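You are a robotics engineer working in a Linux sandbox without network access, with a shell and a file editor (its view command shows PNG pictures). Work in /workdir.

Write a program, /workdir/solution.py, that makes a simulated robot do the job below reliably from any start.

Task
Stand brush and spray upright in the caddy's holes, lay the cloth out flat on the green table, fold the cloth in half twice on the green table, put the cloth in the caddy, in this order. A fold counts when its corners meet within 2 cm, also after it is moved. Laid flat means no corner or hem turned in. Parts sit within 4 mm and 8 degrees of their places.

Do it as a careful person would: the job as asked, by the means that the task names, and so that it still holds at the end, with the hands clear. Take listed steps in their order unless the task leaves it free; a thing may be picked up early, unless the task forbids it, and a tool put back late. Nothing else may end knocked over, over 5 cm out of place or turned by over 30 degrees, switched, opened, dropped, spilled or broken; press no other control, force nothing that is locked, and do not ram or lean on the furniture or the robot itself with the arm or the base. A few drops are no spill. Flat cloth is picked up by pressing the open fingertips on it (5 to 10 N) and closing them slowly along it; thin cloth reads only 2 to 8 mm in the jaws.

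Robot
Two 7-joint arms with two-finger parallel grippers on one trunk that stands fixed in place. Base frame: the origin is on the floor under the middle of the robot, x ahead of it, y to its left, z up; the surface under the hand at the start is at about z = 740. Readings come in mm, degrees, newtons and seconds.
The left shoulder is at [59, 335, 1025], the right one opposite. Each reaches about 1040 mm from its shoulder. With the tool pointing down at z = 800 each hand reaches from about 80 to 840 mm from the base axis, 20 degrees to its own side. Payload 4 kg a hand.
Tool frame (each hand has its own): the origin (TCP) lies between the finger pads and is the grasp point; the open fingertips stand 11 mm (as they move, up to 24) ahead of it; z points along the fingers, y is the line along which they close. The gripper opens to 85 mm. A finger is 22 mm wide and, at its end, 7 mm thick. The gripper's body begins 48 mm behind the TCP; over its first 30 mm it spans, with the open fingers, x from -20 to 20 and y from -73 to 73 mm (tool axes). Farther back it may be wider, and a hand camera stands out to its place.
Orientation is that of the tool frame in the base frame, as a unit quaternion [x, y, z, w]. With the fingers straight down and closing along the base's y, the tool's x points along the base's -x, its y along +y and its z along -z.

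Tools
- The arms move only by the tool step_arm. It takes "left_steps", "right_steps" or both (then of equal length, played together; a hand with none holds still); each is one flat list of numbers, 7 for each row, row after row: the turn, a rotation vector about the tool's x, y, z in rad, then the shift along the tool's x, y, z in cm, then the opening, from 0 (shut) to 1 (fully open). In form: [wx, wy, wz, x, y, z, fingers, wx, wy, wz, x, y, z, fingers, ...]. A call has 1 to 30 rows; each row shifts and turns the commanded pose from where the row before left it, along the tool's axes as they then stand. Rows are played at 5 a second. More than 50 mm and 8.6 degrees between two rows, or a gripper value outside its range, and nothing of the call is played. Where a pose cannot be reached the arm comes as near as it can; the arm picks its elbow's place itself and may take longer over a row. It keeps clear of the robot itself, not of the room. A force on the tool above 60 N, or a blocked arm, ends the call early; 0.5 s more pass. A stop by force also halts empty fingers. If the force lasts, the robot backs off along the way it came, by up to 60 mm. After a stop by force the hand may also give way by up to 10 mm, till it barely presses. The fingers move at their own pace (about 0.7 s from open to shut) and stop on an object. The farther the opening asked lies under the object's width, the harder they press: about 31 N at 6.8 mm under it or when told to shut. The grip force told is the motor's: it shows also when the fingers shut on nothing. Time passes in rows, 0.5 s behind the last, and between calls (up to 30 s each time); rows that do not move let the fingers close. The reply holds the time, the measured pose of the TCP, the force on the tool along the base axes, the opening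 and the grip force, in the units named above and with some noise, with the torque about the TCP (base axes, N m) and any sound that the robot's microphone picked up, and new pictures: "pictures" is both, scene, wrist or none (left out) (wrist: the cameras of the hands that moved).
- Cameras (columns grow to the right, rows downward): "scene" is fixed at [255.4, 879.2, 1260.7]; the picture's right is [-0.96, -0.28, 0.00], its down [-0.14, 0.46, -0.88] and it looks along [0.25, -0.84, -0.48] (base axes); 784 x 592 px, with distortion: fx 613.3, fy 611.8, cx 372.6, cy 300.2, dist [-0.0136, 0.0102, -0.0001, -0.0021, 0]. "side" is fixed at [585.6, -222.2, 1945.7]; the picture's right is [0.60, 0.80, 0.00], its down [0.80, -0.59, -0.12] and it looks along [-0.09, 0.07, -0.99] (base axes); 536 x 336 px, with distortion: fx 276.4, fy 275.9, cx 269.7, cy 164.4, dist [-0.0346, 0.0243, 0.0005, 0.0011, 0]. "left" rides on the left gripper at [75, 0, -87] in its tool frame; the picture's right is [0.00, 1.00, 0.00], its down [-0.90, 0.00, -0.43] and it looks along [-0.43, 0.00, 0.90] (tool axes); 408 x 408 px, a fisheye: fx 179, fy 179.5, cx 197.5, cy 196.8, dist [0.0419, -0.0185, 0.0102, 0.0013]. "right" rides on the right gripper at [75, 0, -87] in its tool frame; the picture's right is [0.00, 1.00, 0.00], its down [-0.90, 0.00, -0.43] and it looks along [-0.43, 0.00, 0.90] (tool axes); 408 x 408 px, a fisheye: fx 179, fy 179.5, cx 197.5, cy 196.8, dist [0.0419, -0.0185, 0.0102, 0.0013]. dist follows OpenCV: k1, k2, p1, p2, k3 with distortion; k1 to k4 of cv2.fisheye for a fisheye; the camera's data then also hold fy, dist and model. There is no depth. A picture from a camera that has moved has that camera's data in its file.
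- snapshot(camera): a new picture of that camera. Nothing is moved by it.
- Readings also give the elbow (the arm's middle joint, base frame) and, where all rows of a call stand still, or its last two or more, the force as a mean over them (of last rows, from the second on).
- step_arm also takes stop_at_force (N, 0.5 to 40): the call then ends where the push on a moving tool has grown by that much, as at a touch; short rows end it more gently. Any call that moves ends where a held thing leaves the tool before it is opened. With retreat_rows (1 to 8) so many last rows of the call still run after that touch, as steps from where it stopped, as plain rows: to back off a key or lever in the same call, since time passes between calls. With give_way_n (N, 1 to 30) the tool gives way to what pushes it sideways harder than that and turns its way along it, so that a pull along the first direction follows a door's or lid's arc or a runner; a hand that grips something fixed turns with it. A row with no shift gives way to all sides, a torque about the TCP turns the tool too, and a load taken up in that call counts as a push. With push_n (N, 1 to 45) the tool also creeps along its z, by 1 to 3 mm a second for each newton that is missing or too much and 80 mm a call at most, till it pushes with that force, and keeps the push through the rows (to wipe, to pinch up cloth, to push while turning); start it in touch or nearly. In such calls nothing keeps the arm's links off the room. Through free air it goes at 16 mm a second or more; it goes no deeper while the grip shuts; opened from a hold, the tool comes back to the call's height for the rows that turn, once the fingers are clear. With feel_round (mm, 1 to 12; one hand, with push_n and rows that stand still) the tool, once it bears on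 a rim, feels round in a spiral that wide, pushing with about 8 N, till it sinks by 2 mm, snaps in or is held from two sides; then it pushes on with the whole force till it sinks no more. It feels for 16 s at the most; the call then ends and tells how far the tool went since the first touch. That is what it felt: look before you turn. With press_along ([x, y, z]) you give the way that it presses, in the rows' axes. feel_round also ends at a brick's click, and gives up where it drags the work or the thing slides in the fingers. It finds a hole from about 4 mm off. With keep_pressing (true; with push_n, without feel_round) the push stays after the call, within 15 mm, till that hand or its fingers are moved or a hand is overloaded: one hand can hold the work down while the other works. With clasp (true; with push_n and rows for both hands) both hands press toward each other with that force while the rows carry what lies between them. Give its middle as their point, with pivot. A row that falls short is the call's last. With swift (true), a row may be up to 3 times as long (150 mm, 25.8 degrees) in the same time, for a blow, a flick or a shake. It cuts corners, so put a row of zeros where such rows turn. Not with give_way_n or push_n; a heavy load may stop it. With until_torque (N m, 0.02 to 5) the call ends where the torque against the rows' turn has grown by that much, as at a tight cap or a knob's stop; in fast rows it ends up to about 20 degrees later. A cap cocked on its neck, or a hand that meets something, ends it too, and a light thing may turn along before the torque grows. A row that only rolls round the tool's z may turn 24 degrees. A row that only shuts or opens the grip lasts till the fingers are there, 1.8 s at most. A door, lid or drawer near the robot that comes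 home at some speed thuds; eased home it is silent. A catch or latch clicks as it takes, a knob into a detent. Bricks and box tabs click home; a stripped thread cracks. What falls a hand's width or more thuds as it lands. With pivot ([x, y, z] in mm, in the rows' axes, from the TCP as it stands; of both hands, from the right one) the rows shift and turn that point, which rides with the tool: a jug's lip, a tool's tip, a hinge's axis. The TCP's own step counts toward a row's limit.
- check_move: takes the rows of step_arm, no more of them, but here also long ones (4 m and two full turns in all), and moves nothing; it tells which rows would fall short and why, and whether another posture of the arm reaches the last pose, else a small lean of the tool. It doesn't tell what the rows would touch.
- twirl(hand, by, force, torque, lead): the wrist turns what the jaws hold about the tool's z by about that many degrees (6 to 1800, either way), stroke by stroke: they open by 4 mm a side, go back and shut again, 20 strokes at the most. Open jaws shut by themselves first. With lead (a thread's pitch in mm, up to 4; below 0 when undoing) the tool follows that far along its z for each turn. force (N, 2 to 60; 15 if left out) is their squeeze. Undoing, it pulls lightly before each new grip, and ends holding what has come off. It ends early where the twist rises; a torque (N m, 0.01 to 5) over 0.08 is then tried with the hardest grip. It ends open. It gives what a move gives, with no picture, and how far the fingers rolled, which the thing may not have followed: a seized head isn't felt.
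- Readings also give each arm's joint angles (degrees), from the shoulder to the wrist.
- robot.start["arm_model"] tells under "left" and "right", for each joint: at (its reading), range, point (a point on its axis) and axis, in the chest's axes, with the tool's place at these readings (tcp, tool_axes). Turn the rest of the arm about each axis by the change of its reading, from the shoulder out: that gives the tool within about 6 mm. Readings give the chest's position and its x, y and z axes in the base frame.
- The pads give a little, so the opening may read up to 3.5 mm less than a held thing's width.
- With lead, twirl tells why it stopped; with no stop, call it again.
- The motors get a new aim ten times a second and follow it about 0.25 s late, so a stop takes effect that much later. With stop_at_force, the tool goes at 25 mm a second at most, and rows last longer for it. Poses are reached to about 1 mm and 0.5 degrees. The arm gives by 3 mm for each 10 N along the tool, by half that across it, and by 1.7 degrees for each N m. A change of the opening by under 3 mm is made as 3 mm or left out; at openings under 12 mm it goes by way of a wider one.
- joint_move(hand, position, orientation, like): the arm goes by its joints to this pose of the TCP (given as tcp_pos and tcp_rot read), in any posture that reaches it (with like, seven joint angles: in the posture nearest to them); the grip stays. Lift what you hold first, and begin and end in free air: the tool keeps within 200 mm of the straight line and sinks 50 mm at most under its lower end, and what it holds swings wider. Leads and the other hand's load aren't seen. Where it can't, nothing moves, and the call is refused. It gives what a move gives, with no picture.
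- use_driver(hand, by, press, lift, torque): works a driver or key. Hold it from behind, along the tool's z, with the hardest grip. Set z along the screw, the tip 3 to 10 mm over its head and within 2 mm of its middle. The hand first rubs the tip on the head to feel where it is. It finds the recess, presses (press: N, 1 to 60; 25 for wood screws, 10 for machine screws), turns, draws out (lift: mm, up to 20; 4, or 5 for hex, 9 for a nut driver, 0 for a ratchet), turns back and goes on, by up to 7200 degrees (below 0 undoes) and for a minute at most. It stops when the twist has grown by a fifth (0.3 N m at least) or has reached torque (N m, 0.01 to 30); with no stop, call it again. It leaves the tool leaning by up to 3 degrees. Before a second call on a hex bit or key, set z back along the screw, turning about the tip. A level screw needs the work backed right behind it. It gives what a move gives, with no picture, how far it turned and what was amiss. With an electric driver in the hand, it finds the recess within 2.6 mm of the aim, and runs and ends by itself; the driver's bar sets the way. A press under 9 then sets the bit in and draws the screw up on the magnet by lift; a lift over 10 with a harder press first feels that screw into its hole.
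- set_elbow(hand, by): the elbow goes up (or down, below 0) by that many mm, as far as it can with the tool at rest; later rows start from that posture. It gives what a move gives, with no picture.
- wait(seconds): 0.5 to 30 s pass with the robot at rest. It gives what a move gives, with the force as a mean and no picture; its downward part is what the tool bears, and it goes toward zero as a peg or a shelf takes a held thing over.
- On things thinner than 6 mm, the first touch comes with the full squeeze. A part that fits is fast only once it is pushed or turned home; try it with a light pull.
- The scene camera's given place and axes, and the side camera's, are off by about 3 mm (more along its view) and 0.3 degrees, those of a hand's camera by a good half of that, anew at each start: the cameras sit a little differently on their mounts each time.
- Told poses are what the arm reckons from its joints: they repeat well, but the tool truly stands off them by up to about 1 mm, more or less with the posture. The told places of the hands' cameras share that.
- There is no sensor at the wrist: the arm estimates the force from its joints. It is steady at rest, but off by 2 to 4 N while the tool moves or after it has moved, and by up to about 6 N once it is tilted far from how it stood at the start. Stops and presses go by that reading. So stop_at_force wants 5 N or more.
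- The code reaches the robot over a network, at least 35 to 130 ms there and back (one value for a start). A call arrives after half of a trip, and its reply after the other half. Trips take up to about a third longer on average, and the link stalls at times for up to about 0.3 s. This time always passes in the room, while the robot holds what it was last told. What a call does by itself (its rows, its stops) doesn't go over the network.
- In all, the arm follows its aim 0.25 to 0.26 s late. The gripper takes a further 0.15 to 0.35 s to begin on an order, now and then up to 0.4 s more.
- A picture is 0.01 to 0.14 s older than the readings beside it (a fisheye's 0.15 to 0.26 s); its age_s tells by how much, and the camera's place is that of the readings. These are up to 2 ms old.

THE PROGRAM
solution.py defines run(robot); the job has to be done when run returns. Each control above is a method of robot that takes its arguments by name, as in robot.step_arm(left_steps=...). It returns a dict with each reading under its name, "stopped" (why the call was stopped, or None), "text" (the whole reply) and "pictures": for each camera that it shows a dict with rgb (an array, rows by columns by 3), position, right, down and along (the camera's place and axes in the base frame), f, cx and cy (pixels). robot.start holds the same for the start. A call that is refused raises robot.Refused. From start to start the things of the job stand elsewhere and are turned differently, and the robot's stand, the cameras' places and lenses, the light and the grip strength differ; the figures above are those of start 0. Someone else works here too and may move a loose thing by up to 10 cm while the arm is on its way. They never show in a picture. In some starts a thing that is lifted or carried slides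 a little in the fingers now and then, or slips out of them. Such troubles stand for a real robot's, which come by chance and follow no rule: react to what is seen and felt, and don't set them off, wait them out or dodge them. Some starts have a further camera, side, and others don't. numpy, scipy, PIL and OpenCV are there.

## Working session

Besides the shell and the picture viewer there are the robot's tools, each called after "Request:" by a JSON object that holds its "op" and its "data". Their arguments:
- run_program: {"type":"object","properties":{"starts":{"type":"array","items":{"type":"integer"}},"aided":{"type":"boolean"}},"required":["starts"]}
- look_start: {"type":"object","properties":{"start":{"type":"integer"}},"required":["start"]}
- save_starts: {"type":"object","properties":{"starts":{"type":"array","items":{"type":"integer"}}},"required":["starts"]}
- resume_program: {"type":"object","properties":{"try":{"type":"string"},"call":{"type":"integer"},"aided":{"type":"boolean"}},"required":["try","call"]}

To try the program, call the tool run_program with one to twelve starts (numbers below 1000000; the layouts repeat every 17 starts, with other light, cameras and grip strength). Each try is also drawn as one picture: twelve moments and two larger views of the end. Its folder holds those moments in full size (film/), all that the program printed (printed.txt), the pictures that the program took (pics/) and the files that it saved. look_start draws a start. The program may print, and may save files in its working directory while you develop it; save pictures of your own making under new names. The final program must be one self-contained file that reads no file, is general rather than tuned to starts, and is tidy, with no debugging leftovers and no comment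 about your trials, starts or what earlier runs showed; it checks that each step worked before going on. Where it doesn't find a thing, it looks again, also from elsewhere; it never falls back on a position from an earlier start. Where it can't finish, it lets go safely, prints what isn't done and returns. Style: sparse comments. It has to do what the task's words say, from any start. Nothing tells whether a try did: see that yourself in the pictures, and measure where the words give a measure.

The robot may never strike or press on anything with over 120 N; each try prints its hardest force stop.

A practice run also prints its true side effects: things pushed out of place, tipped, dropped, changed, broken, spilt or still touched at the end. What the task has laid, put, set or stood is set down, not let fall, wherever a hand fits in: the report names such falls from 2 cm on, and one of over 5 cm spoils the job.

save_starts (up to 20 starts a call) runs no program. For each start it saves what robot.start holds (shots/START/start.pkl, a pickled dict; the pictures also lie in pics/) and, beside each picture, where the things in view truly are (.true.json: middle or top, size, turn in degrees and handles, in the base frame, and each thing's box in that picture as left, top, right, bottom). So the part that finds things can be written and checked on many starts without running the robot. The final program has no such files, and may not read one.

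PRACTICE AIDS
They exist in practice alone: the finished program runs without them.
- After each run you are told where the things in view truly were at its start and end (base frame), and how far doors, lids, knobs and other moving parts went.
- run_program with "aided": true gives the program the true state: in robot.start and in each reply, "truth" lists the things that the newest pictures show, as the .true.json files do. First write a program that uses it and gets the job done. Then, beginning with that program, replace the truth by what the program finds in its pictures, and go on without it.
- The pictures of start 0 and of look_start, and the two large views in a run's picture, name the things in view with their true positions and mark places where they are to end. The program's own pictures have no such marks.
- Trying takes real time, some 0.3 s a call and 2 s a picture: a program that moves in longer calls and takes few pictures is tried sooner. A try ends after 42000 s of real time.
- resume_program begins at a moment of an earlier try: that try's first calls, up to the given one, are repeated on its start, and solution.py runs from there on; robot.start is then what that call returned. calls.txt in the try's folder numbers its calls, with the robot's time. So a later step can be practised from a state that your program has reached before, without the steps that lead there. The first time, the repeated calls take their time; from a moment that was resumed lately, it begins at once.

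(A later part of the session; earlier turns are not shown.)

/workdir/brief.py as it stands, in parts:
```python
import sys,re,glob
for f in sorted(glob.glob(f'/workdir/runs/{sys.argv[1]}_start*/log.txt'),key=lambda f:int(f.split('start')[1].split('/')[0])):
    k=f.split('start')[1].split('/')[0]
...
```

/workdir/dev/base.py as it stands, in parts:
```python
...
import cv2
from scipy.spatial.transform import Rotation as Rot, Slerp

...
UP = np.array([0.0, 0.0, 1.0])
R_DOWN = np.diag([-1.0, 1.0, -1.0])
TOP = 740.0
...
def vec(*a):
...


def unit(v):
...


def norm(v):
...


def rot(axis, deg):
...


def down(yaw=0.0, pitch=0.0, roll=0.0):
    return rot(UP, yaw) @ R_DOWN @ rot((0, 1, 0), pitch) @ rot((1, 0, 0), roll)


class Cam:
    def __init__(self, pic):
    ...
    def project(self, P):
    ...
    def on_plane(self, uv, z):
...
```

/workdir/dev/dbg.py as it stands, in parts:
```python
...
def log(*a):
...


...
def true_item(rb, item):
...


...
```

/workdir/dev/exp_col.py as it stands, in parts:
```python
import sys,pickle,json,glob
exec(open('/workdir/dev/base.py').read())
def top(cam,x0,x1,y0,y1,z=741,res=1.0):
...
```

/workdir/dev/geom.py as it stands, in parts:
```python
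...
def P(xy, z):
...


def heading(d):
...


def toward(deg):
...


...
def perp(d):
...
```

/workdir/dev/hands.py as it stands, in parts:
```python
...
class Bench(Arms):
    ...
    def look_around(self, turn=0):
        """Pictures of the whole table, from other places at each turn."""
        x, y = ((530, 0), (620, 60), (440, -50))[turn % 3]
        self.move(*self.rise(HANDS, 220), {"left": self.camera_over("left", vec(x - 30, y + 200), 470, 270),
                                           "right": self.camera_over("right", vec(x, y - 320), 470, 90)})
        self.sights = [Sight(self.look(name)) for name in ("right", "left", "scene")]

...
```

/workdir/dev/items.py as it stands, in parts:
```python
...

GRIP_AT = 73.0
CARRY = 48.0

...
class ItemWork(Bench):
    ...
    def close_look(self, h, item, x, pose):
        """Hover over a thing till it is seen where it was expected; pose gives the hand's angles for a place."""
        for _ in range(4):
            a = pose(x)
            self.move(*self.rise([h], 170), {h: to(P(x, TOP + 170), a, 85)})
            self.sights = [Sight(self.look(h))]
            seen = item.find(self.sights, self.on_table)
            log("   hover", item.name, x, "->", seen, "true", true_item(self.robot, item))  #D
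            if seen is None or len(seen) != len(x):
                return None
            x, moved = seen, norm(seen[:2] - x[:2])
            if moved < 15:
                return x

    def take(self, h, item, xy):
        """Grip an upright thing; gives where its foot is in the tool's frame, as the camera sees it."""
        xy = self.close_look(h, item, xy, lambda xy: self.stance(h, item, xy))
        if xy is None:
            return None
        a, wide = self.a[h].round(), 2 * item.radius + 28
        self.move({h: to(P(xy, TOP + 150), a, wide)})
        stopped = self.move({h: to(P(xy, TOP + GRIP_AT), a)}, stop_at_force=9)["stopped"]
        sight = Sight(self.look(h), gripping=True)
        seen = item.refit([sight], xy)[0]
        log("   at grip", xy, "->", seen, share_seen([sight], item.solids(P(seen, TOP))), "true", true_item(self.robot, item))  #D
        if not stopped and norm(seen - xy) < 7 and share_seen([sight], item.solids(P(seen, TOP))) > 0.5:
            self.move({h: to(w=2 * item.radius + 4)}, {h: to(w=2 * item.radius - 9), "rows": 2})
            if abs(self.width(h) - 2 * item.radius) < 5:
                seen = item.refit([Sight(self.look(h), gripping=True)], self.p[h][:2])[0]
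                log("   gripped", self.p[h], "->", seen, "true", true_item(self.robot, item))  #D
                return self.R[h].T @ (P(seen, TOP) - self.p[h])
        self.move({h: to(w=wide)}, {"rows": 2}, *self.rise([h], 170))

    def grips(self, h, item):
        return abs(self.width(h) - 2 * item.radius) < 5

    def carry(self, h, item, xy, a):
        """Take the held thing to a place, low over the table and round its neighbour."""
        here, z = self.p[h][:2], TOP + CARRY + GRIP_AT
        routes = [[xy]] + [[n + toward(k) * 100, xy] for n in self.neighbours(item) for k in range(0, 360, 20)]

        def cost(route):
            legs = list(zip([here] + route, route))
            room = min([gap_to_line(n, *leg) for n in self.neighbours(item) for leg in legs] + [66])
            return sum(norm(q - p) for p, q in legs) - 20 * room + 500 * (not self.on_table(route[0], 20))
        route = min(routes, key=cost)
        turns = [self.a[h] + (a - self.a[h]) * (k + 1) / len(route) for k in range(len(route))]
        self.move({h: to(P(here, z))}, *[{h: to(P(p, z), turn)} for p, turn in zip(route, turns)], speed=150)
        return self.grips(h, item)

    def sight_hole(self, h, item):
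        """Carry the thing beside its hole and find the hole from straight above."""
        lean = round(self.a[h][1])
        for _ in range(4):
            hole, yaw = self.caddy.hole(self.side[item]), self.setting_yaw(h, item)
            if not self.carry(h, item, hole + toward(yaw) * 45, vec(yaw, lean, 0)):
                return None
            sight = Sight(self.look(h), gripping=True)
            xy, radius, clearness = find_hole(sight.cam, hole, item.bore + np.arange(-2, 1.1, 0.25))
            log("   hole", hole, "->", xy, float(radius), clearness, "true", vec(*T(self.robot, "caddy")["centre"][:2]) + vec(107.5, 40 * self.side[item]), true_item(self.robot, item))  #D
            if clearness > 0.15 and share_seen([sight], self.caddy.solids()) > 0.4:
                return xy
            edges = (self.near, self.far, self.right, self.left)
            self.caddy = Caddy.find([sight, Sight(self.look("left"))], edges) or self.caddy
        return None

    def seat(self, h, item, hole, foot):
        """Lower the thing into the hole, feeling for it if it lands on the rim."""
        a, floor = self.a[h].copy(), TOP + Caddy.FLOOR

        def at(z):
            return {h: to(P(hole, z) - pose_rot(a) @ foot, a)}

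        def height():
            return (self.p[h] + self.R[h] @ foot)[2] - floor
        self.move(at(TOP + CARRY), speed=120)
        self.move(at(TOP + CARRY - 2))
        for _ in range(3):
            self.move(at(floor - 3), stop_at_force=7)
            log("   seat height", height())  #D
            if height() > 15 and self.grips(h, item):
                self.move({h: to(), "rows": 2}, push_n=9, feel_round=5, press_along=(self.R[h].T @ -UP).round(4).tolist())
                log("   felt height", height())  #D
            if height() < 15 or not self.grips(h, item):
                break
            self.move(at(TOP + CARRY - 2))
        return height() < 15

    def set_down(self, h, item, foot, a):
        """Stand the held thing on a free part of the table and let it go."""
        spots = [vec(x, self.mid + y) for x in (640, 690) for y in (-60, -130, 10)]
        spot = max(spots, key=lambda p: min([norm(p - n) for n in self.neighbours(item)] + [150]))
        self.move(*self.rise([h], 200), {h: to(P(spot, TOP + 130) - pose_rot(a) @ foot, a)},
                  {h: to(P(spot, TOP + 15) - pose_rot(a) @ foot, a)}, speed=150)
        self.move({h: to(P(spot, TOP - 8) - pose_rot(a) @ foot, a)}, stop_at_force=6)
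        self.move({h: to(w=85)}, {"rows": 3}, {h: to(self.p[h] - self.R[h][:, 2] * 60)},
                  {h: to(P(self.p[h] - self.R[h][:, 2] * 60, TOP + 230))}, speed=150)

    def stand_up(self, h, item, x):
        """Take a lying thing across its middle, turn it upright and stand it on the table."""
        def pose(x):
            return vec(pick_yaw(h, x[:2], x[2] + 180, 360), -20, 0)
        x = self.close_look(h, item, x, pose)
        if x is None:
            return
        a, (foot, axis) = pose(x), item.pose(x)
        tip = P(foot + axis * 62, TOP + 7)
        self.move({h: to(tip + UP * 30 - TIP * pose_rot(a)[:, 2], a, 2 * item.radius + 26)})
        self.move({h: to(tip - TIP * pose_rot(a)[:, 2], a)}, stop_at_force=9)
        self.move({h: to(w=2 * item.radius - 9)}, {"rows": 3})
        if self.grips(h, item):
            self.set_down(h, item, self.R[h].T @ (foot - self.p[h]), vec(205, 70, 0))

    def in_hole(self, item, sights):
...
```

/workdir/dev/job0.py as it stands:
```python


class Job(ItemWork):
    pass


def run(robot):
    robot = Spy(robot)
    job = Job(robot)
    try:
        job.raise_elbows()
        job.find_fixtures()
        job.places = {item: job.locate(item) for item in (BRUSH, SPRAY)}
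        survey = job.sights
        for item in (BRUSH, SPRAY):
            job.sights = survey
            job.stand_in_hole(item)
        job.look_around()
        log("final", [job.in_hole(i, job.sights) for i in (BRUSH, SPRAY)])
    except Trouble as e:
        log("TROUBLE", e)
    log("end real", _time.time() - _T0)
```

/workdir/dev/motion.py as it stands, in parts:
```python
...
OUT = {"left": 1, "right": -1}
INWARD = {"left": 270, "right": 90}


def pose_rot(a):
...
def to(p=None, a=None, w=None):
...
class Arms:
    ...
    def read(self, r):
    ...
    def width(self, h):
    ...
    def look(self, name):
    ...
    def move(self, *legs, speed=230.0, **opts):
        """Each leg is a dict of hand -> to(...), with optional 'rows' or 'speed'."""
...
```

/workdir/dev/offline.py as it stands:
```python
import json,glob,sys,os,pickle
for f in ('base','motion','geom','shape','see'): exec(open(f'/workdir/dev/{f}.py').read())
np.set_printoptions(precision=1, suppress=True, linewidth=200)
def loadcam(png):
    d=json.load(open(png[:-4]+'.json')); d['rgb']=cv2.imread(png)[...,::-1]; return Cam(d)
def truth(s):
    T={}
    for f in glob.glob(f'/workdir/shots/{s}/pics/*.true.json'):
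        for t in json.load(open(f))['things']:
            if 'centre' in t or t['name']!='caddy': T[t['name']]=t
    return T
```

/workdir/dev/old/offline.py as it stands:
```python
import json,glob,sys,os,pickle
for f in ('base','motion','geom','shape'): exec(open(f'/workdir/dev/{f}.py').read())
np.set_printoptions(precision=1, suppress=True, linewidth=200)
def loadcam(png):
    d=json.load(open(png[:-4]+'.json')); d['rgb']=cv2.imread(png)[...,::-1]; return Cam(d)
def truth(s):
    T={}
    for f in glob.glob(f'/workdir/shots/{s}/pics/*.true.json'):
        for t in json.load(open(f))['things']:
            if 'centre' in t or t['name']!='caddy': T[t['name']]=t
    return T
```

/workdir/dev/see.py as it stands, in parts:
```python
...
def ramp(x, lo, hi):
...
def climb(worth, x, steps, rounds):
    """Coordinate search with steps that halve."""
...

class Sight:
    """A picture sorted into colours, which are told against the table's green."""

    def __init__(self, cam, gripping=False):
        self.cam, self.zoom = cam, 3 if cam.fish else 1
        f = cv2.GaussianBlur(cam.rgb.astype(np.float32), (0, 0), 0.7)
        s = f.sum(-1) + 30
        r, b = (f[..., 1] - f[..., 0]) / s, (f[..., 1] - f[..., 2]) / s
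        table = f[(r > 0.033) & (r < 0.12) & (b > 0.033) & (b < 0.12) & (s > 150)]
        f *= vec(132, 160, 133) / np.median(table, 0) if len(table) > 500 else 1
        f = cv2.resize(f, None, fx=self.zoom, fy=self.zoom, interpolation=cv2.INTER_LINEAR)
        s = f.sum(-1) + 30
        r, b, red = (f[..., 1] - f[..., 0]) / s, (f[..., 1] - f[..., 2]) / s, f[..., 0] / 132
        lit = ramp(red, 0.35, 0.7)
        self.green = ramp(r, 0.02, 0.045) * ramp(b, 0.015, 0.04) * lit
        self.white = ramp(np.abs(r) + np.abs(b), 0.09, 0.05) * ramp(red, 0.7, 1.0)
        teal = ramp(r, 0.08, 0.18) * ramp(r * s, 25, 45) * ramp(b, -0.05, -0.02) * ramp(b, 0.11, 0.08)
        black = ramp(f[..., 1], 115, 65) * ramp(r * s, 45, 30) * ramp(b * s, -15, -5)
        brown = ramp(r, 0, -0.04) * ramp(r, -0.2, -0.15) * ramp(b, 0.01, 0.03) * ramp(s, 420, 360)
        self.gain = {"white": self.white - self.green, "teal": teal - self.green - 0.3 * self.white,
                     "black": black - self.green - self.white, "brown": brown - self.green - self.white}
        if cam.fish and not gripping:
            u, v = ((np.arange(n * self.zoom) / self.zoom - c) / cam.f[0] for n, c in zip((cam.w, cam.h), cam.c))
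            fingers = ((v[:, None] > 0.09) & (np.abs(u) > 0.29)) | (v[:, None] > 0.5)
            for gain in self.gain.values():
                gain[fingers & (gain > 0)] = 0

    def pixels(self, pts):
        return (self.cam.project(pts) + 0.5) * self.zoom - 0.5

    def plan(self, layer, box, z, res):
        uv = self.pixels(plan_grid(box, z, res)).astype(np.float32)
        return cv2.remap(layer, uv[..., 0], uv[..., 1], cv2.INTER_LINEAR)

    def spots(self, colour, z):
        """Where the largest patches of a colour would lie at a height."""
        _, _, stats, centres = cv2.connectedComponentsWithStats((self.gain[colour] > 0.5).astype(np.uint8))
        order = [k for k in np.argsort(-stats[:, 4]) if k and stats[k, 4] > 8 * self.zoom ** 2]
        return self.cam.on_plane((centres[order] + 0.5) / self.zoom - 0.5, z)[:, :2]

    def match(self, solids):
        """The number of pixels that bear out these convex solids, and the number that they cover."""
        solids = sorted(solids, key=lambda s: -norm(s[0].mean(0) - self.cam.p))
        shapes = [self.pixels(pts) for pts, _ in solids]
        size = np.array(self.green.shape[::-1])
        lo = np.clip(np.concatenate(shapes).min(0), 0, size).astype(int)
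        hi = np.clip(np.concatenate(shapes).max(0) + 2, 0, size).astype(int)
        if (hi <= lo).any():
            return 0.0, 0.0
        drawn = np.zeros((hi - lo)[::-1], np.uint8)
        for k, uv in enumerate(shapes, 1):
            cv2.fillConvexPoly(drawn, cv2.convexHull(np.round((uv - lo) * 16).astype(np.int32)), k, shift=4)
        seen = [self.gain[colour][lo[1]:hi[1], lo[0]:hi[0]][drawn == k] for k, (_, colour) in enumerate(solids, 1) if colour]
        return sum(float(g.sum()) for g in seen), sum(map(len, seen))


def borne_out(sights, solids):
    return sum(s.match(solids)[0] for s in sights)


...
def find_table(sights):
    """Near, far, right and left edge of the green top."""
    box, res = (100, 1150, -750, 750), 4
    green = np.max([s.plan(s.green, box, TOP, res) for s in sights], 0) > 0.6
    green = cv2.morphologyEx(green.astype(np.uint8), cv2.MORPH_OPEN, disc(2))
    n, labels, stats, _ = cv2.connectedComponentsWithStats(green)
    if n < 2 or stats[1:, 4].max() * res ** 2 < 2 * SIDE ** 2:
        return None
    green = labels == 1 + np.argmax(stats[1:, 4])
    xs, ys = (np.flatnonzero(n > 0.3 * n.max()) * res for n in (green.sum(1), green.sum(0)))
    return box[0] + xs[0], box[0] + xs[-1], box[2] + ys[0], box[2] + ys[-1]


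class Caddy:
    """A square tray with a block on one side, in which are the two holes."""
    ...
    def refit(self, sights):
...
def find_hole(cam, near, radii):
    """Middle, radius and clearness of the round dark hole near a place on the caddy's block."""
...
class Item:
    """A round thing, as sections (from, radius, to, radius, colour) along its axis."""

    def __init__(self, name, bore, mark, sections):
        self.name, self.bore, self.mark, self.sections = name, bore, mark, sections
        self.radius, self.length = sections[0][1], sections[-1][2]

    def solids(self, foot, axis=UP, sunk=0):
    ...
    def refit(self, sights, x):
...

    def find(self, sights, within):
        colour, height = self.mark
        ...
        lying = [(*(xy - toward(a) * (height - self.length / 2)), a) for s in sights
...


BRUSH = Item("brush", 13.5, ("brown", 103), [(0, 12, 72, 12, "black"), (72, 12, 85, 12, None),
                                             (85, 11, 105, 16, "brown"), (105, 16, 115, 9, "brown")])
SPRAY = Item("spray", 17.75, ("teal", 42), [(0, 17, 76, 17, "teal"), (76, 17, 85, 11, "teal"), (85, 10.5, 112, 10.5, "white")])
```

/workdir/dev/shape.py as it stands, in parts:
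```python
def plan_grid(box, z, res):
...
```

```bash
cd /workdir && python3 - <<'E'
s=open('dev/see.py').read()
a=s.index('class Sight:'); b=s.index('def borne_out')
s=s[:a]+'''class Sight:
    """A picture sorted into colours, which are told against the table's green."""

    def __init__(self, cam, gripping=False):
        self.cam = cam
        f = cv2.GaussianBlur(cam.rgb.astype(np.float32), (0, 0), 0.7)
        s = f.sum(-1) + 30
        r, b = (f[..., 1] - f[..., 0]) / s, (f[..., 1] - f[..., 2]) / s
        table = f[(r > 0.033) & (r < 0.12) & (b > 0.033) & (b < 0.12) & (s > 150)]
        f *= vec(132, 160, 133) / np.median(table, 0) if len(table) > 500 else 1
        s = f.sum(-1) + 30
        r, b = (f[..., 1] - f[..., 0]) / s, (f[..., 1] - f[..., 2]) / s
        self.green = ramp(r, 0.02, 0.045) * ramp(b, 0.015, 0.04) * ramp(f[..., 0], 40, 85)
        self.white = ramp(np.abs(r) + np.abs(b), 0.09, 0.05) * ramp(f[..., 0], 90, 130)
        teal = ramp(r, 0.08, 0.18) * ramp(r * s, 25, 45) * ramp(b, -0.05, -0.02) * ramp(b, 0.11, 0.08)
        black = ramp(f[..., 1], 105, 55) * ramp(r * s, 45, 30) * ramp(b * s, -15, -5)
        brown = ramp(r, 0, -0.04) * ramp(r, -0.2, -0.15) * ramp(b, 0.01, 0.03) * ramp(s, 420, 360)
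        self.gain = {"white": self.white - self.green, "teal": teal - self.green - 0.3 * self.white,
                     "black": black - self.green - self.white, "brown": brown - self.green - self.white}
        if cam.fish and not gripping:
            u, v = ((np.arange(n) - c) / cam.f[0] for n, c in zip((cam.w, cam.h), cam.c))
            fingers = ((v[:, None] > 0.09) & (np.abs(u) > 0.29)) | (v[:, None] > 0.5)
            for gain in self.gain.values():
                gain[fingers & (gain > 0)] = 0

    def plan(self, layer, box, z, res):
        uv = self.cam.project(plan_grid(box, z, res)).astype(np.float32)
        return cv2.remap(layer, uv[..., 0], uv[..., 1], cv2.INTER_LINEAR)

    def spots(self, colour, z):
        """Where the patches of a colour would lie at a height, the largest first."""
        _, _, stats, centres = cv2.connectedComponentsWithStats((self.gain[colour] > 0.5).astype(np.uint8))
        order = [k for k in np.argsort(-stats[:, 4]) if k and stats[k, 4] > 8]
        return self.cam.on_plane(centres[order], z)[:, :2]

    def match(self, solids, fine=4):
        """The number of pixels that bear out these convex solids, and the number that they cover."""
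        solids = sorted(solids, key=lambda s: -norm(s[0].mean(0) - self.cam.p))
        shapes = [self.cam.project(pts) for pts, _ in solids]
        lo = np.clip(np.concatenate(shapes).min(0), 0, (self.cam.w, self.cam.h)).astype(int)
        hi = np.clip(np.concatenate(shapes).max(0) + 2, 0, (self.cam.w, self.cam.h)).astype(int)
        if (hi <= lo).any():
            return 0.0, 0.0
        drawn = np.zeros((hi - lo)[::-1] * fine, np.uint8)
        for k, uv in enumerate(shapes, 1):
            corners = np.round(((uv - lo + 0.5) * fine - 0.5) * 16).astype(np.int32)
            cv2.fillConvexPoly(drawn, cv2.convexHull(corners), k, shift=4)
        good = whole = 0.0
        for k, (_, colour) in enumerate(solids, 1):
            if colour:
                cover = cv2.resize((drawn == k).astype(np.uint8) * 255, tuple(map(int, hi - lo)), interpolation=cv2.INTER_AREA) / 255
                good += float((cover * self.gain[colour][lo[1]:hi[1], lo[0]:hi[0]]).sum())
                whole += float(cover.sum())
        return good, whole


'''+s[b:]
s=s.replace("return box[0] + xs[0], box[0] + xs[-1], box[2] + ys[0], box[2] + ys[-1]","return box[0] + int(xs[0]), box[0] + int(xs[-1]), box[2] + int(ys[0]), box[2] + int(ys[-1])")
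open('dev/see.py','w').write(s)
E
cat > /tmp/t3.py <<'E'
exec(open('/workdir/dev/offline.py').read())
import re
ims=[]
for k in (11,10,8,1,4,9):
    d=f'/workdir/runs/013_start{k}'; n=0; rec=[]
    for l in open(d+'/log.txt'):
        m=re.match(r'  #(\d+)',l)
        if m: n=int(m.group(1))
        m=re.match(r'   (hover|at grip|gripped|hole).*\(\[([\d.]+), ([-\d.]+), ([\d.]+)\]',l)
        if m: rec.append((m.group(1),n+1,vec(*map(float,m.groups()[1:]))))
    sel=[r for r in rec][:2]+[r for r in rec if r[0]=='gripped'][:1] if k in (4,9) else rec[-8:] if k!=10 else rec[2:10]
    if k in (4,9): continue
    for tag,n,c in sel:
        cam=loadcam(f'{d}/pics/{n:03d}_right.png'); it=BRUSH if len(ims)%8<4 else SPRAY
        foot=c-UP*it.length/2
        uv=cam.project(c-UP*25); Z=2
        im=cv2.resize(cam.rgb[...,::-1],None,fx=Z,fy=Z,interpolation=cv2.INTER_CUBIC)
        for pts,col in it.solids(foot):
            cv2.polylines(im,[cv2.convexHull(np.round(((cam.project(pts)+.5)*Z-.5)*16).astype(np.int32))],True,(0,0,255),1,cv2.LINE_AA,4)
        im=cv2.getRectSubPix(im,(210,270),tuple(map(float,uv*Z)))
        cv2.putText(im,f'{k} {tag}',(2,12),0,.45,(0,255,255)); ims.append(im)
cv2.imwrite('/tmp/a.png',np.vstack([np.hstack(ims[i:i+8]) for i in range(0,len(ims)-7,8)]))
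E
python3 /tmp/t3.py
```

```text
Traceback (most recent call last):
  File "/tmp/t3.py", line 14, in <module>
    cam=loadcam(f'{d}/pics/{n:03d}_right.png'); it=BRUSH if len(ims)%8<4 else SPRAY
  File "<string>", line 5, in loadcam
FileNotFoundError: [Errno 2] No such file or directory: '/workdir/runs/013_start11/pics/020_right.json'
```

View /tmp/a.png

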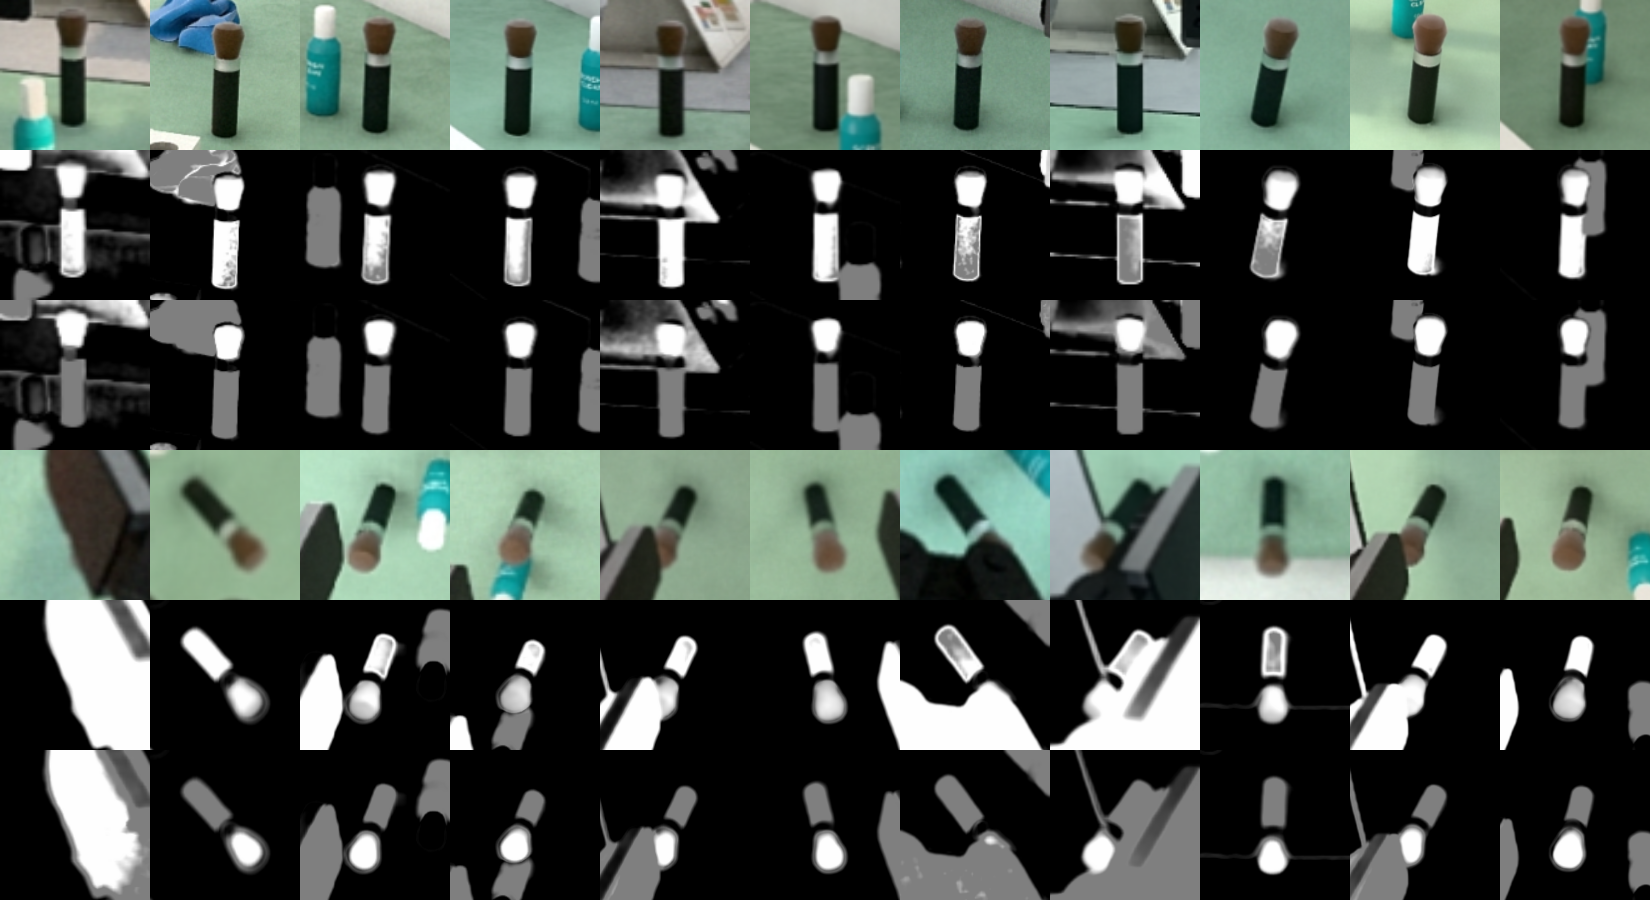

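```bash
cd /workdir && ls runs/013_start11/pics/*.png | xargs -n1 basename | tr '\n' ' '; head -12 runs/013_start11/calls.txt | cut -c1-150; ls runs/013_start8/pics/*.png | xargs -n1 basename | tr '\n' ' '; cat runs/013_start11/pics/009_right.json | tr -d ' \n'
```

```text
000_left.png 000_right.png 000_scene.png 000_side.png 006_right.png 007_left.png 008_scene.png 010_right.png 014_right.png 019_right.png 020_left.png 022_scene.png 024_right.png 028_right.png 030_right.png 033_right.png 039_right.png 042_right.png 046_right.png 048_right.png 051_right.png 057_right.png 060_right.png 061_left.png 062_scene.png 1 1.1 s set_elbow
2 3.2 s set_elbow
3 7.4 s step_arm
4 11.6 s step_arm
5 11.7 s snapshot
6 12.0 s snapshot
7 12.3 s snapshot
8 16.1 s step_arm
9 16.2 s snapshot
10 17.8 s step_arm
11 21.5 s step_arm
12 21.6 s snapshot
000_left.png 000_right.png 000_scene.png 000_side.png 005_right.png 006_left.png 007_scene.png 009_right.png 010_left.png 011_scene.png 013_right.png 017_right.png 022_right.png 023_left.png 024_scene.png 026_right.png 030_right.png 035_right.png 036_left.png 037_scene.png 039_right.png 043_right.png 048_right.png 049_left.png 050_scene.png 052_right.png 056_right.png 061_right.png 062_left.png 063_scene.png 065_right.png 069_right.png 074_right.png 075_left.png 076_scene.png 078_right.png 082_right.png 084_right.png 086_right.png 093_right.png 095_right.png 099_right.png 102_right.png 104_right.png 110_right.png 113_right.png 114_left.png 115_scene.png cat: runs/013_start11/pics/009_right.json: No such file or directory
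```

```bash
cd /workdir && cat >> dev/offline.py <<'E'
def pic_of(d,call):
    snaps=[int(l.split()[0]) for l in open(d+'/calls.txt') if l.strip().endswith('snapshot')]
    pics=[p for p in sorted(glob.glob(d+'/pics/*.png'),key=lambda p:int(os.path.basename(p).split('_')[0])) if not os.path.basename(p).startswith('000')]
    return pics[snaps.index(call)]
E
sed -i "s|loadcam(f'{d}/pics/{n:03d}_right.png')|loadcam(pic_of(d,n))|" /tmp/t3.py; python3 /tmp/t3.py
```

```text
(no output)
```

View /tmp/a.png

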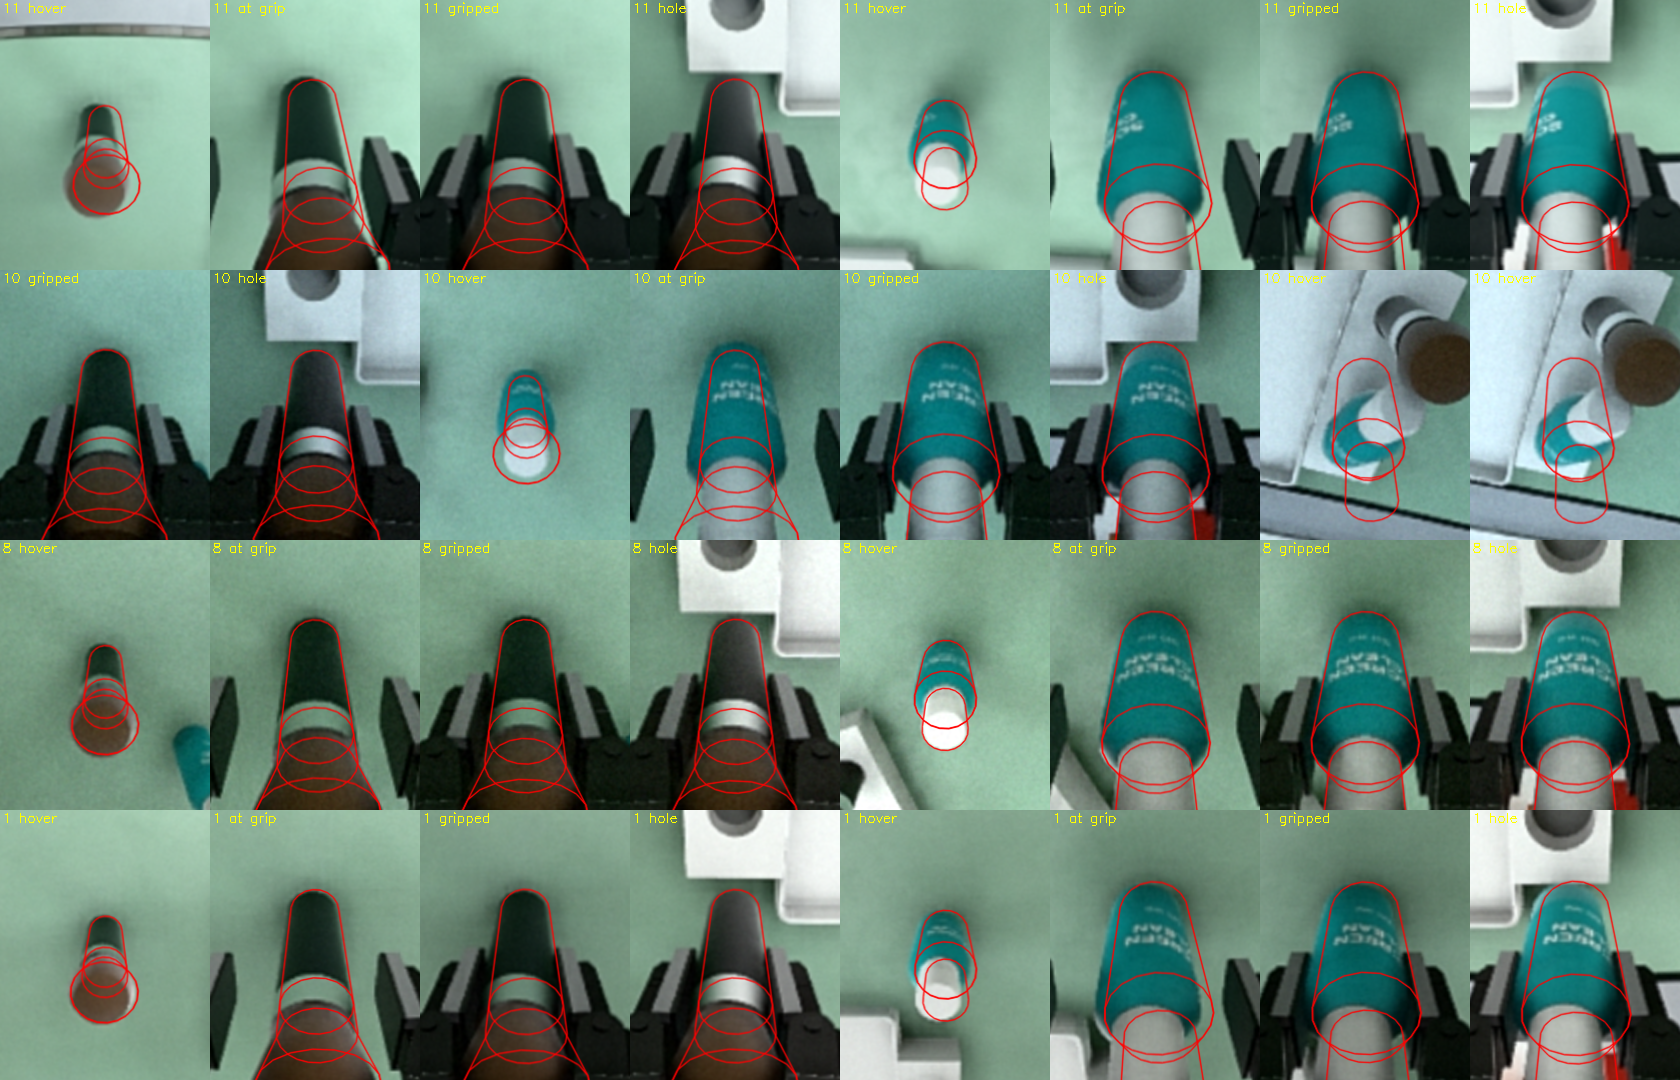

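```bash
cd /workdir && python3 - <<'E'
s=open('dev/see.py').read()
s=s.replace('''    def find(self, sights, within):''','''    def foot_seen(self, cam, guess):
        """Where the foot is, from the edge of the lower end against a lighter ground."""
        red = cv2.GaussianBlur(cam.rgb[..., 0].astype(np.float32), (0, 0), 0.6)
        spread = math.acos(self.radius / norm((cam.p - guess)[:2]))
        turn = math.radians(heading(cam.p - guess)) + spread * np.r_[np.linspace(-1, 1, 25), [-1, 1] * 5]
        out = np.stack([np.cos(turn), np.sin(turn), 0 * turn], -1)
        rim = out * self.radius + np.r_[np.zeros(25), np.linspace(4, 28, 10)][:, None] * UP

        def edge(xy):
            uv = cam.project(P(xy, guess[2]) + np.array([rim + out, rim - out]))
            outside, inside = ndimage.map_coordinates(red, [uv[..., 1], uv[..., 0]], order=1)
            return (outside - inside).mean()
        start = max((guess[:2] + (x, y) for x in range(-9, 10) for y in range(-9, 10)), key=edge)
        return P(climb(edge, start, (0.5, 0.5), 3)[0], guess[2])

    def find(self, sights, within):''')
s=s.replace('''[(0, 12, 72, 12, "black"), (72, 12, 85, 12, None),
                                             (85, 11, 105, 16, "brown")''','''[(0, 12, 70, 12, "black"), (70, 12, 82, 12, None),
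                                             (82, 11, 105, 16, "brown")''').replace('(76, 17, 85, 11, "teal"), (85, 10.5, 112, 10.5, "white")','(76, 17, 83, 11, "teal"), (83, 11, 112, 11, "white")')
open('dev/see.py','w').write(s)
s=open('dev/base.py').read()
s=s.replace("from scipy.spatial.transform import Rotation as Rot, Slerp","from scipy import ndimage\nfrom scipy.spatial.transform import Rotation as Rot")
s=s.replace('''def down(yaw=0.0, pitch=0.0, roll=0.0):
    return rot(UP, yaw) @ R_DOWN @ rot((0, 1, 0), pitch) @ rot((1, 0, 0), roll)


''','')
open('dev/base.py','w').write(s)
E
cat > /tmp/t4.py <<'E'
exec(open('/workdir/dev/offline.py').read())
import re
for k in range(12):
    d=f'/workdir/runs/{sys.argv[1]}_start{k}'; n=0; out=[]
    for l in open(d+'/log.txt'):
        m=re.match(r'  #(\d+)',l)
        if m: n=int(m.group(1))
        m=re.match(r'== \d+ (brush|spray)',l)
        if m: it=BRUSH if m.group(1)=='brush' else SPRAY
        m=re.match(r'   (hover|at grip|gripped|hole).*\(\[([\d.]+), ([-\d.]+), ([\d.]+)\], 0|1\)',l)
        if m and m.group(1):
            tag=m.group(1); c=vec(*map(float,m.groups()[1:])); cam=loadcam(pic_of(d,n+1))
            Y=cam.R[0][:2]; X=-perp(Y)*-1; X=unit(-cam.R[1][:2]); f=lambda e: vec(e[:2]@X,e[:2]@Y)
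            foot=c-UP*it.length/2
            if tag=='hole':
                t=vec(*map(float,re.search(r'true \[ *([\d.]+) +([-\d.]+)',l).groups()))
                out.append(f"HOLE{f(find_hole(cam,t,it.bore+np.arange(-2,1.1,.25))[0]-t)} air{f(it.foot_seen(cam,foot)-foot)}")
            elif tag!='hover' and len(out)<(2 if k not in (1,8,10,11) else 30): out.append(f"{it.name[0]}-{tag[:2]}{f(it.foot_seen(cam,P(foot,740))-foot)}")
    print(k,*out)
E
python3 /tmp/t4.py 013
```

```text
0 b-at[3.  0.8] b-at[2.8 0.5]
1 b-at[-0.5 -2.1] b-at[-0.9 -1.5] b-at[-0.5 -1.4] b-at[-0.5 -1.5] b-at[-0.6 -1.4] s-at[-1.6 -3.5] s-gr[-1.4 -3.4]
2 b-at[-0.1 -0.7] b-at[-0.4 -0.5]
3 b-at[ 1.4 -0.6] b-at[ 1.6 -0.4]
4 b-at[-0.   1.6] b-at[-0.5  1.4]
5 b-at[1.3 0.2] b-at[ 1.  -0.3]
6 b-at[ 0.3 -2.1] b-at[ 0.3 -1.6]
7 b-at[-1.  -0.1] b-at[-1.  -1.1]
8 b-at[ 2.4 -0.7] b-at[ 0.9 -0.9] b-at[ 2.3 -0.9] b-at[ 2.  -0.4] b-at[ 1.3 -1.4] b-at[ 1.6 -0.8] b-gr[ 2.  -0.3] HOLE[ 1.6 -1.3] air[4.3 5.4] s-at[-0.3 -0.7] s-gr[-0.4 -0.3] HOLE[ 1.7 -1.1] air[ 3.9 -6.5]
9 b-at[-0.7  0.4] b-at[-1.  -0.2]
10 b-at[0.4 0.1] b-gr[0.4 0.6] s-at[-0.3  0.4] s-gr[-0.4  0.1] HOLE[ 0.2 -1.2] air[-5.3  0.1]
11 b-at[ 1.2 -4.8] b-at[ 1.7 -3.6] s-at[ 0.3 -3. ] s-gr[ 0.4 -2.9] HOLE[ 2.3 -2.6] air[-1.9 -2.5]
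```

```bash
cd /workdir && python3 - <<'E'
s=open('dev/see.py').read()
s=s.replace('''    def __init__(self, name, bore, mark, sections):
        self.name, self.bore, self.mark, self.sections = name, bore, mark, sections
        self.radius, self.length = sections[0][1], sections[-1][2]
''','''    def __init__(self, name, bore, heel, mark, sections):
        self.name, self.bore, self.heel, self.mark, self.sections = name, bore, heel, mark, sections
        self.radius, self.length = sections[0][1], sections[-1][2]
        self.grip = self.length - 45.5
''').replace("np.r_[np.zeros(25), np.linspace(4, 28, 10)]","np.r_[np.full(25, self.heel), np.linspace(5, 28, 10)]")
s=s.replace('Item("brush", 13.5, (','Item("brush", 13.5, 0.0, (').replace('Item("spray", 17.75, (','Item("spray", 17.75, 4.0, (')
open('dev/see.py','w').write(s)
s=open('dev/motion.py').read()
s=s.replace('INWARD = {"left": 270, "right": 90}\n','INWARD = {"left": 270, "right": 90}\nREST = {"rows": 2}\n')
open('dev/motion.py','w').write(s)
s=open('dev/hands.py').read()
s=s.replace('vec(x, y - 320), 470, 90)})','vec(x, y - 320), 470, 90)}, REST)')
open('dev/hands.py','w').write(s)
s=open('dev/items.py').read()
s=s.replace("GRIP_AT = 73.0\n","").replace("GRIP_AT","item.grip")
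s=s.replace("{h: to(P(x, TOP + 170), a, 85)})","{h: to(P(x, TOP + 170), a, 85)}, REST)")
s=s.replace('''        seen = item.refit([sight], xy)[0]
''','''        seen = item.foot_seen(sight.cam, P(xy, TOP))[:2]
''')
s=s.replace('''            if abs(self.width(h) - 2 * item.radius) < 5:
                seen = item.refit([Sight(self.look(h), gripping=True)], self.p[h][:2])[0]
''','''            if self.grips(h, item):
                seen = item.foot_seen(self.look(h), P(self.p[h], TOP))
''').replace("return self.R[h].T @ (P(seen, TOP) - self.p[h])","return self.R[h].T @ (seen - self.p[h])")
s=s.replace("return abs(self.width(h) - 2 * item.radius) < 5","return self.w[h] < 2 * item.radius and -5 < self.width(h) - 2 * item.radius < 10")
s=s.replace("for p, turn in zip(route, turns)], speed=150)","for p, turn in zip(route, turns)], REST, speed=150)")
s=s.replace("hole + toward(yaw) * 45","hole + toward(yaw) * 56")
a=s.index("    def seat("); b=s.index("    def set_down(")
s=s[:a]+'''    def seat(self, h, item, hole, foot):
        """Lower the thing into the hole; where it lands on the rim, lift it and try beside."""
        floor, d = TOP + Caddy.FLOOR, toward(self.a[h][0])

        def shift(xy, z):
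            return {h: to(P(xy, z) - self.R[h] @ foot)}

        def now():
            return self.p[h] + self.R[h] @ foot
        log("   in air", item.foot_seen(self.look(h), now()) - now(), true_item(self.robot, item), now())  #D
        self.move(shift(hole, TOP + CARRY), {**shift(hole, TOP + Caddy.BLOCK + 7), "rows": 3}, speed=120)
        beside = sorted(((1.5 * i, 1.7 * (j + i % 2 / 2)) for i in range(-3, 4) for j in range(-2, 2)), key=lambda p: math.hypot(p[0], 1.3 * p[1]))
        aim = hole
        for ahead, left in beside[1:16]:
            self.move(shift(aim, floor - 3), stop_at_force=6)
            log("   seat height", now()[2] - floor, "at", now()[:2] - hole)  #D
            if now()[2] < floor + 15 or not self.grips(h, item):
                break
            self.move(shift(hole + d * ahead + perp(d) * left, now()[2] + 4))
            aim = now()
        return now()[2] < floor + 15 and self.grips(h, item)

'''+s[b:]
open('dev/items.py','w').write(s)
E
./mk.sh base.py motion.py geom.py shape.py see.py dbg.py hands.py items.py job0.py
cat > b2.py <<'E'
import sys,re,glob
# brief of item logs
for f in sorted(glob.glob(f'/workdir/runs/{sys.argv[1]}_start*/log.txt'),key=lambda f:int(f.split('start')[1].split('/')[0])):
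    k=f.split('start')[1].split('/')[0]
    if len(sys.argv)>2 and k not in sys.argv[2:]: continue
    out=[]
    for l in open(f):
        l=l.strip()
        if l.startswith('=='): out.append('\n   '+l.split()[2])
        elif l.startswith('#'):
            m=re.search(r'j\[[^\]]*\] ([a-zA-Z].*)$',l)
            if m and 'changed by as much' not in l and "'by': 200" not in l: out.append('!'+l.split()[0]+' '+m.group(1)[:130])
        elif l.startswith('hover'):
            v=re.findall(r'-?[\d.]+',l)
            out.append('hov' if len(v)==8 and abs(float(v[0])-float(v[2]))+abs(float(v[1])-float(v[3]))<12 else l)
        elif l.startswith('at grip'): out.append('at'+re.search(r'\] (-?[\d.]+) true',l).group(1))
        elif l.startswith('gripped'): pass
        elif l.startswith('hole'): out.append('hole'+re.search(r'\] ([\d.]+ [\d.]+) true',l).group(1))
        elif l.startswith('table'): pass
        else: out.append(re.sub(r'\s+',' ',l)[:90])
    print('##',k,' | '.join(out))
E
```

```text
ok
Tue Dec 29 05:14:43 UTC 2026
```

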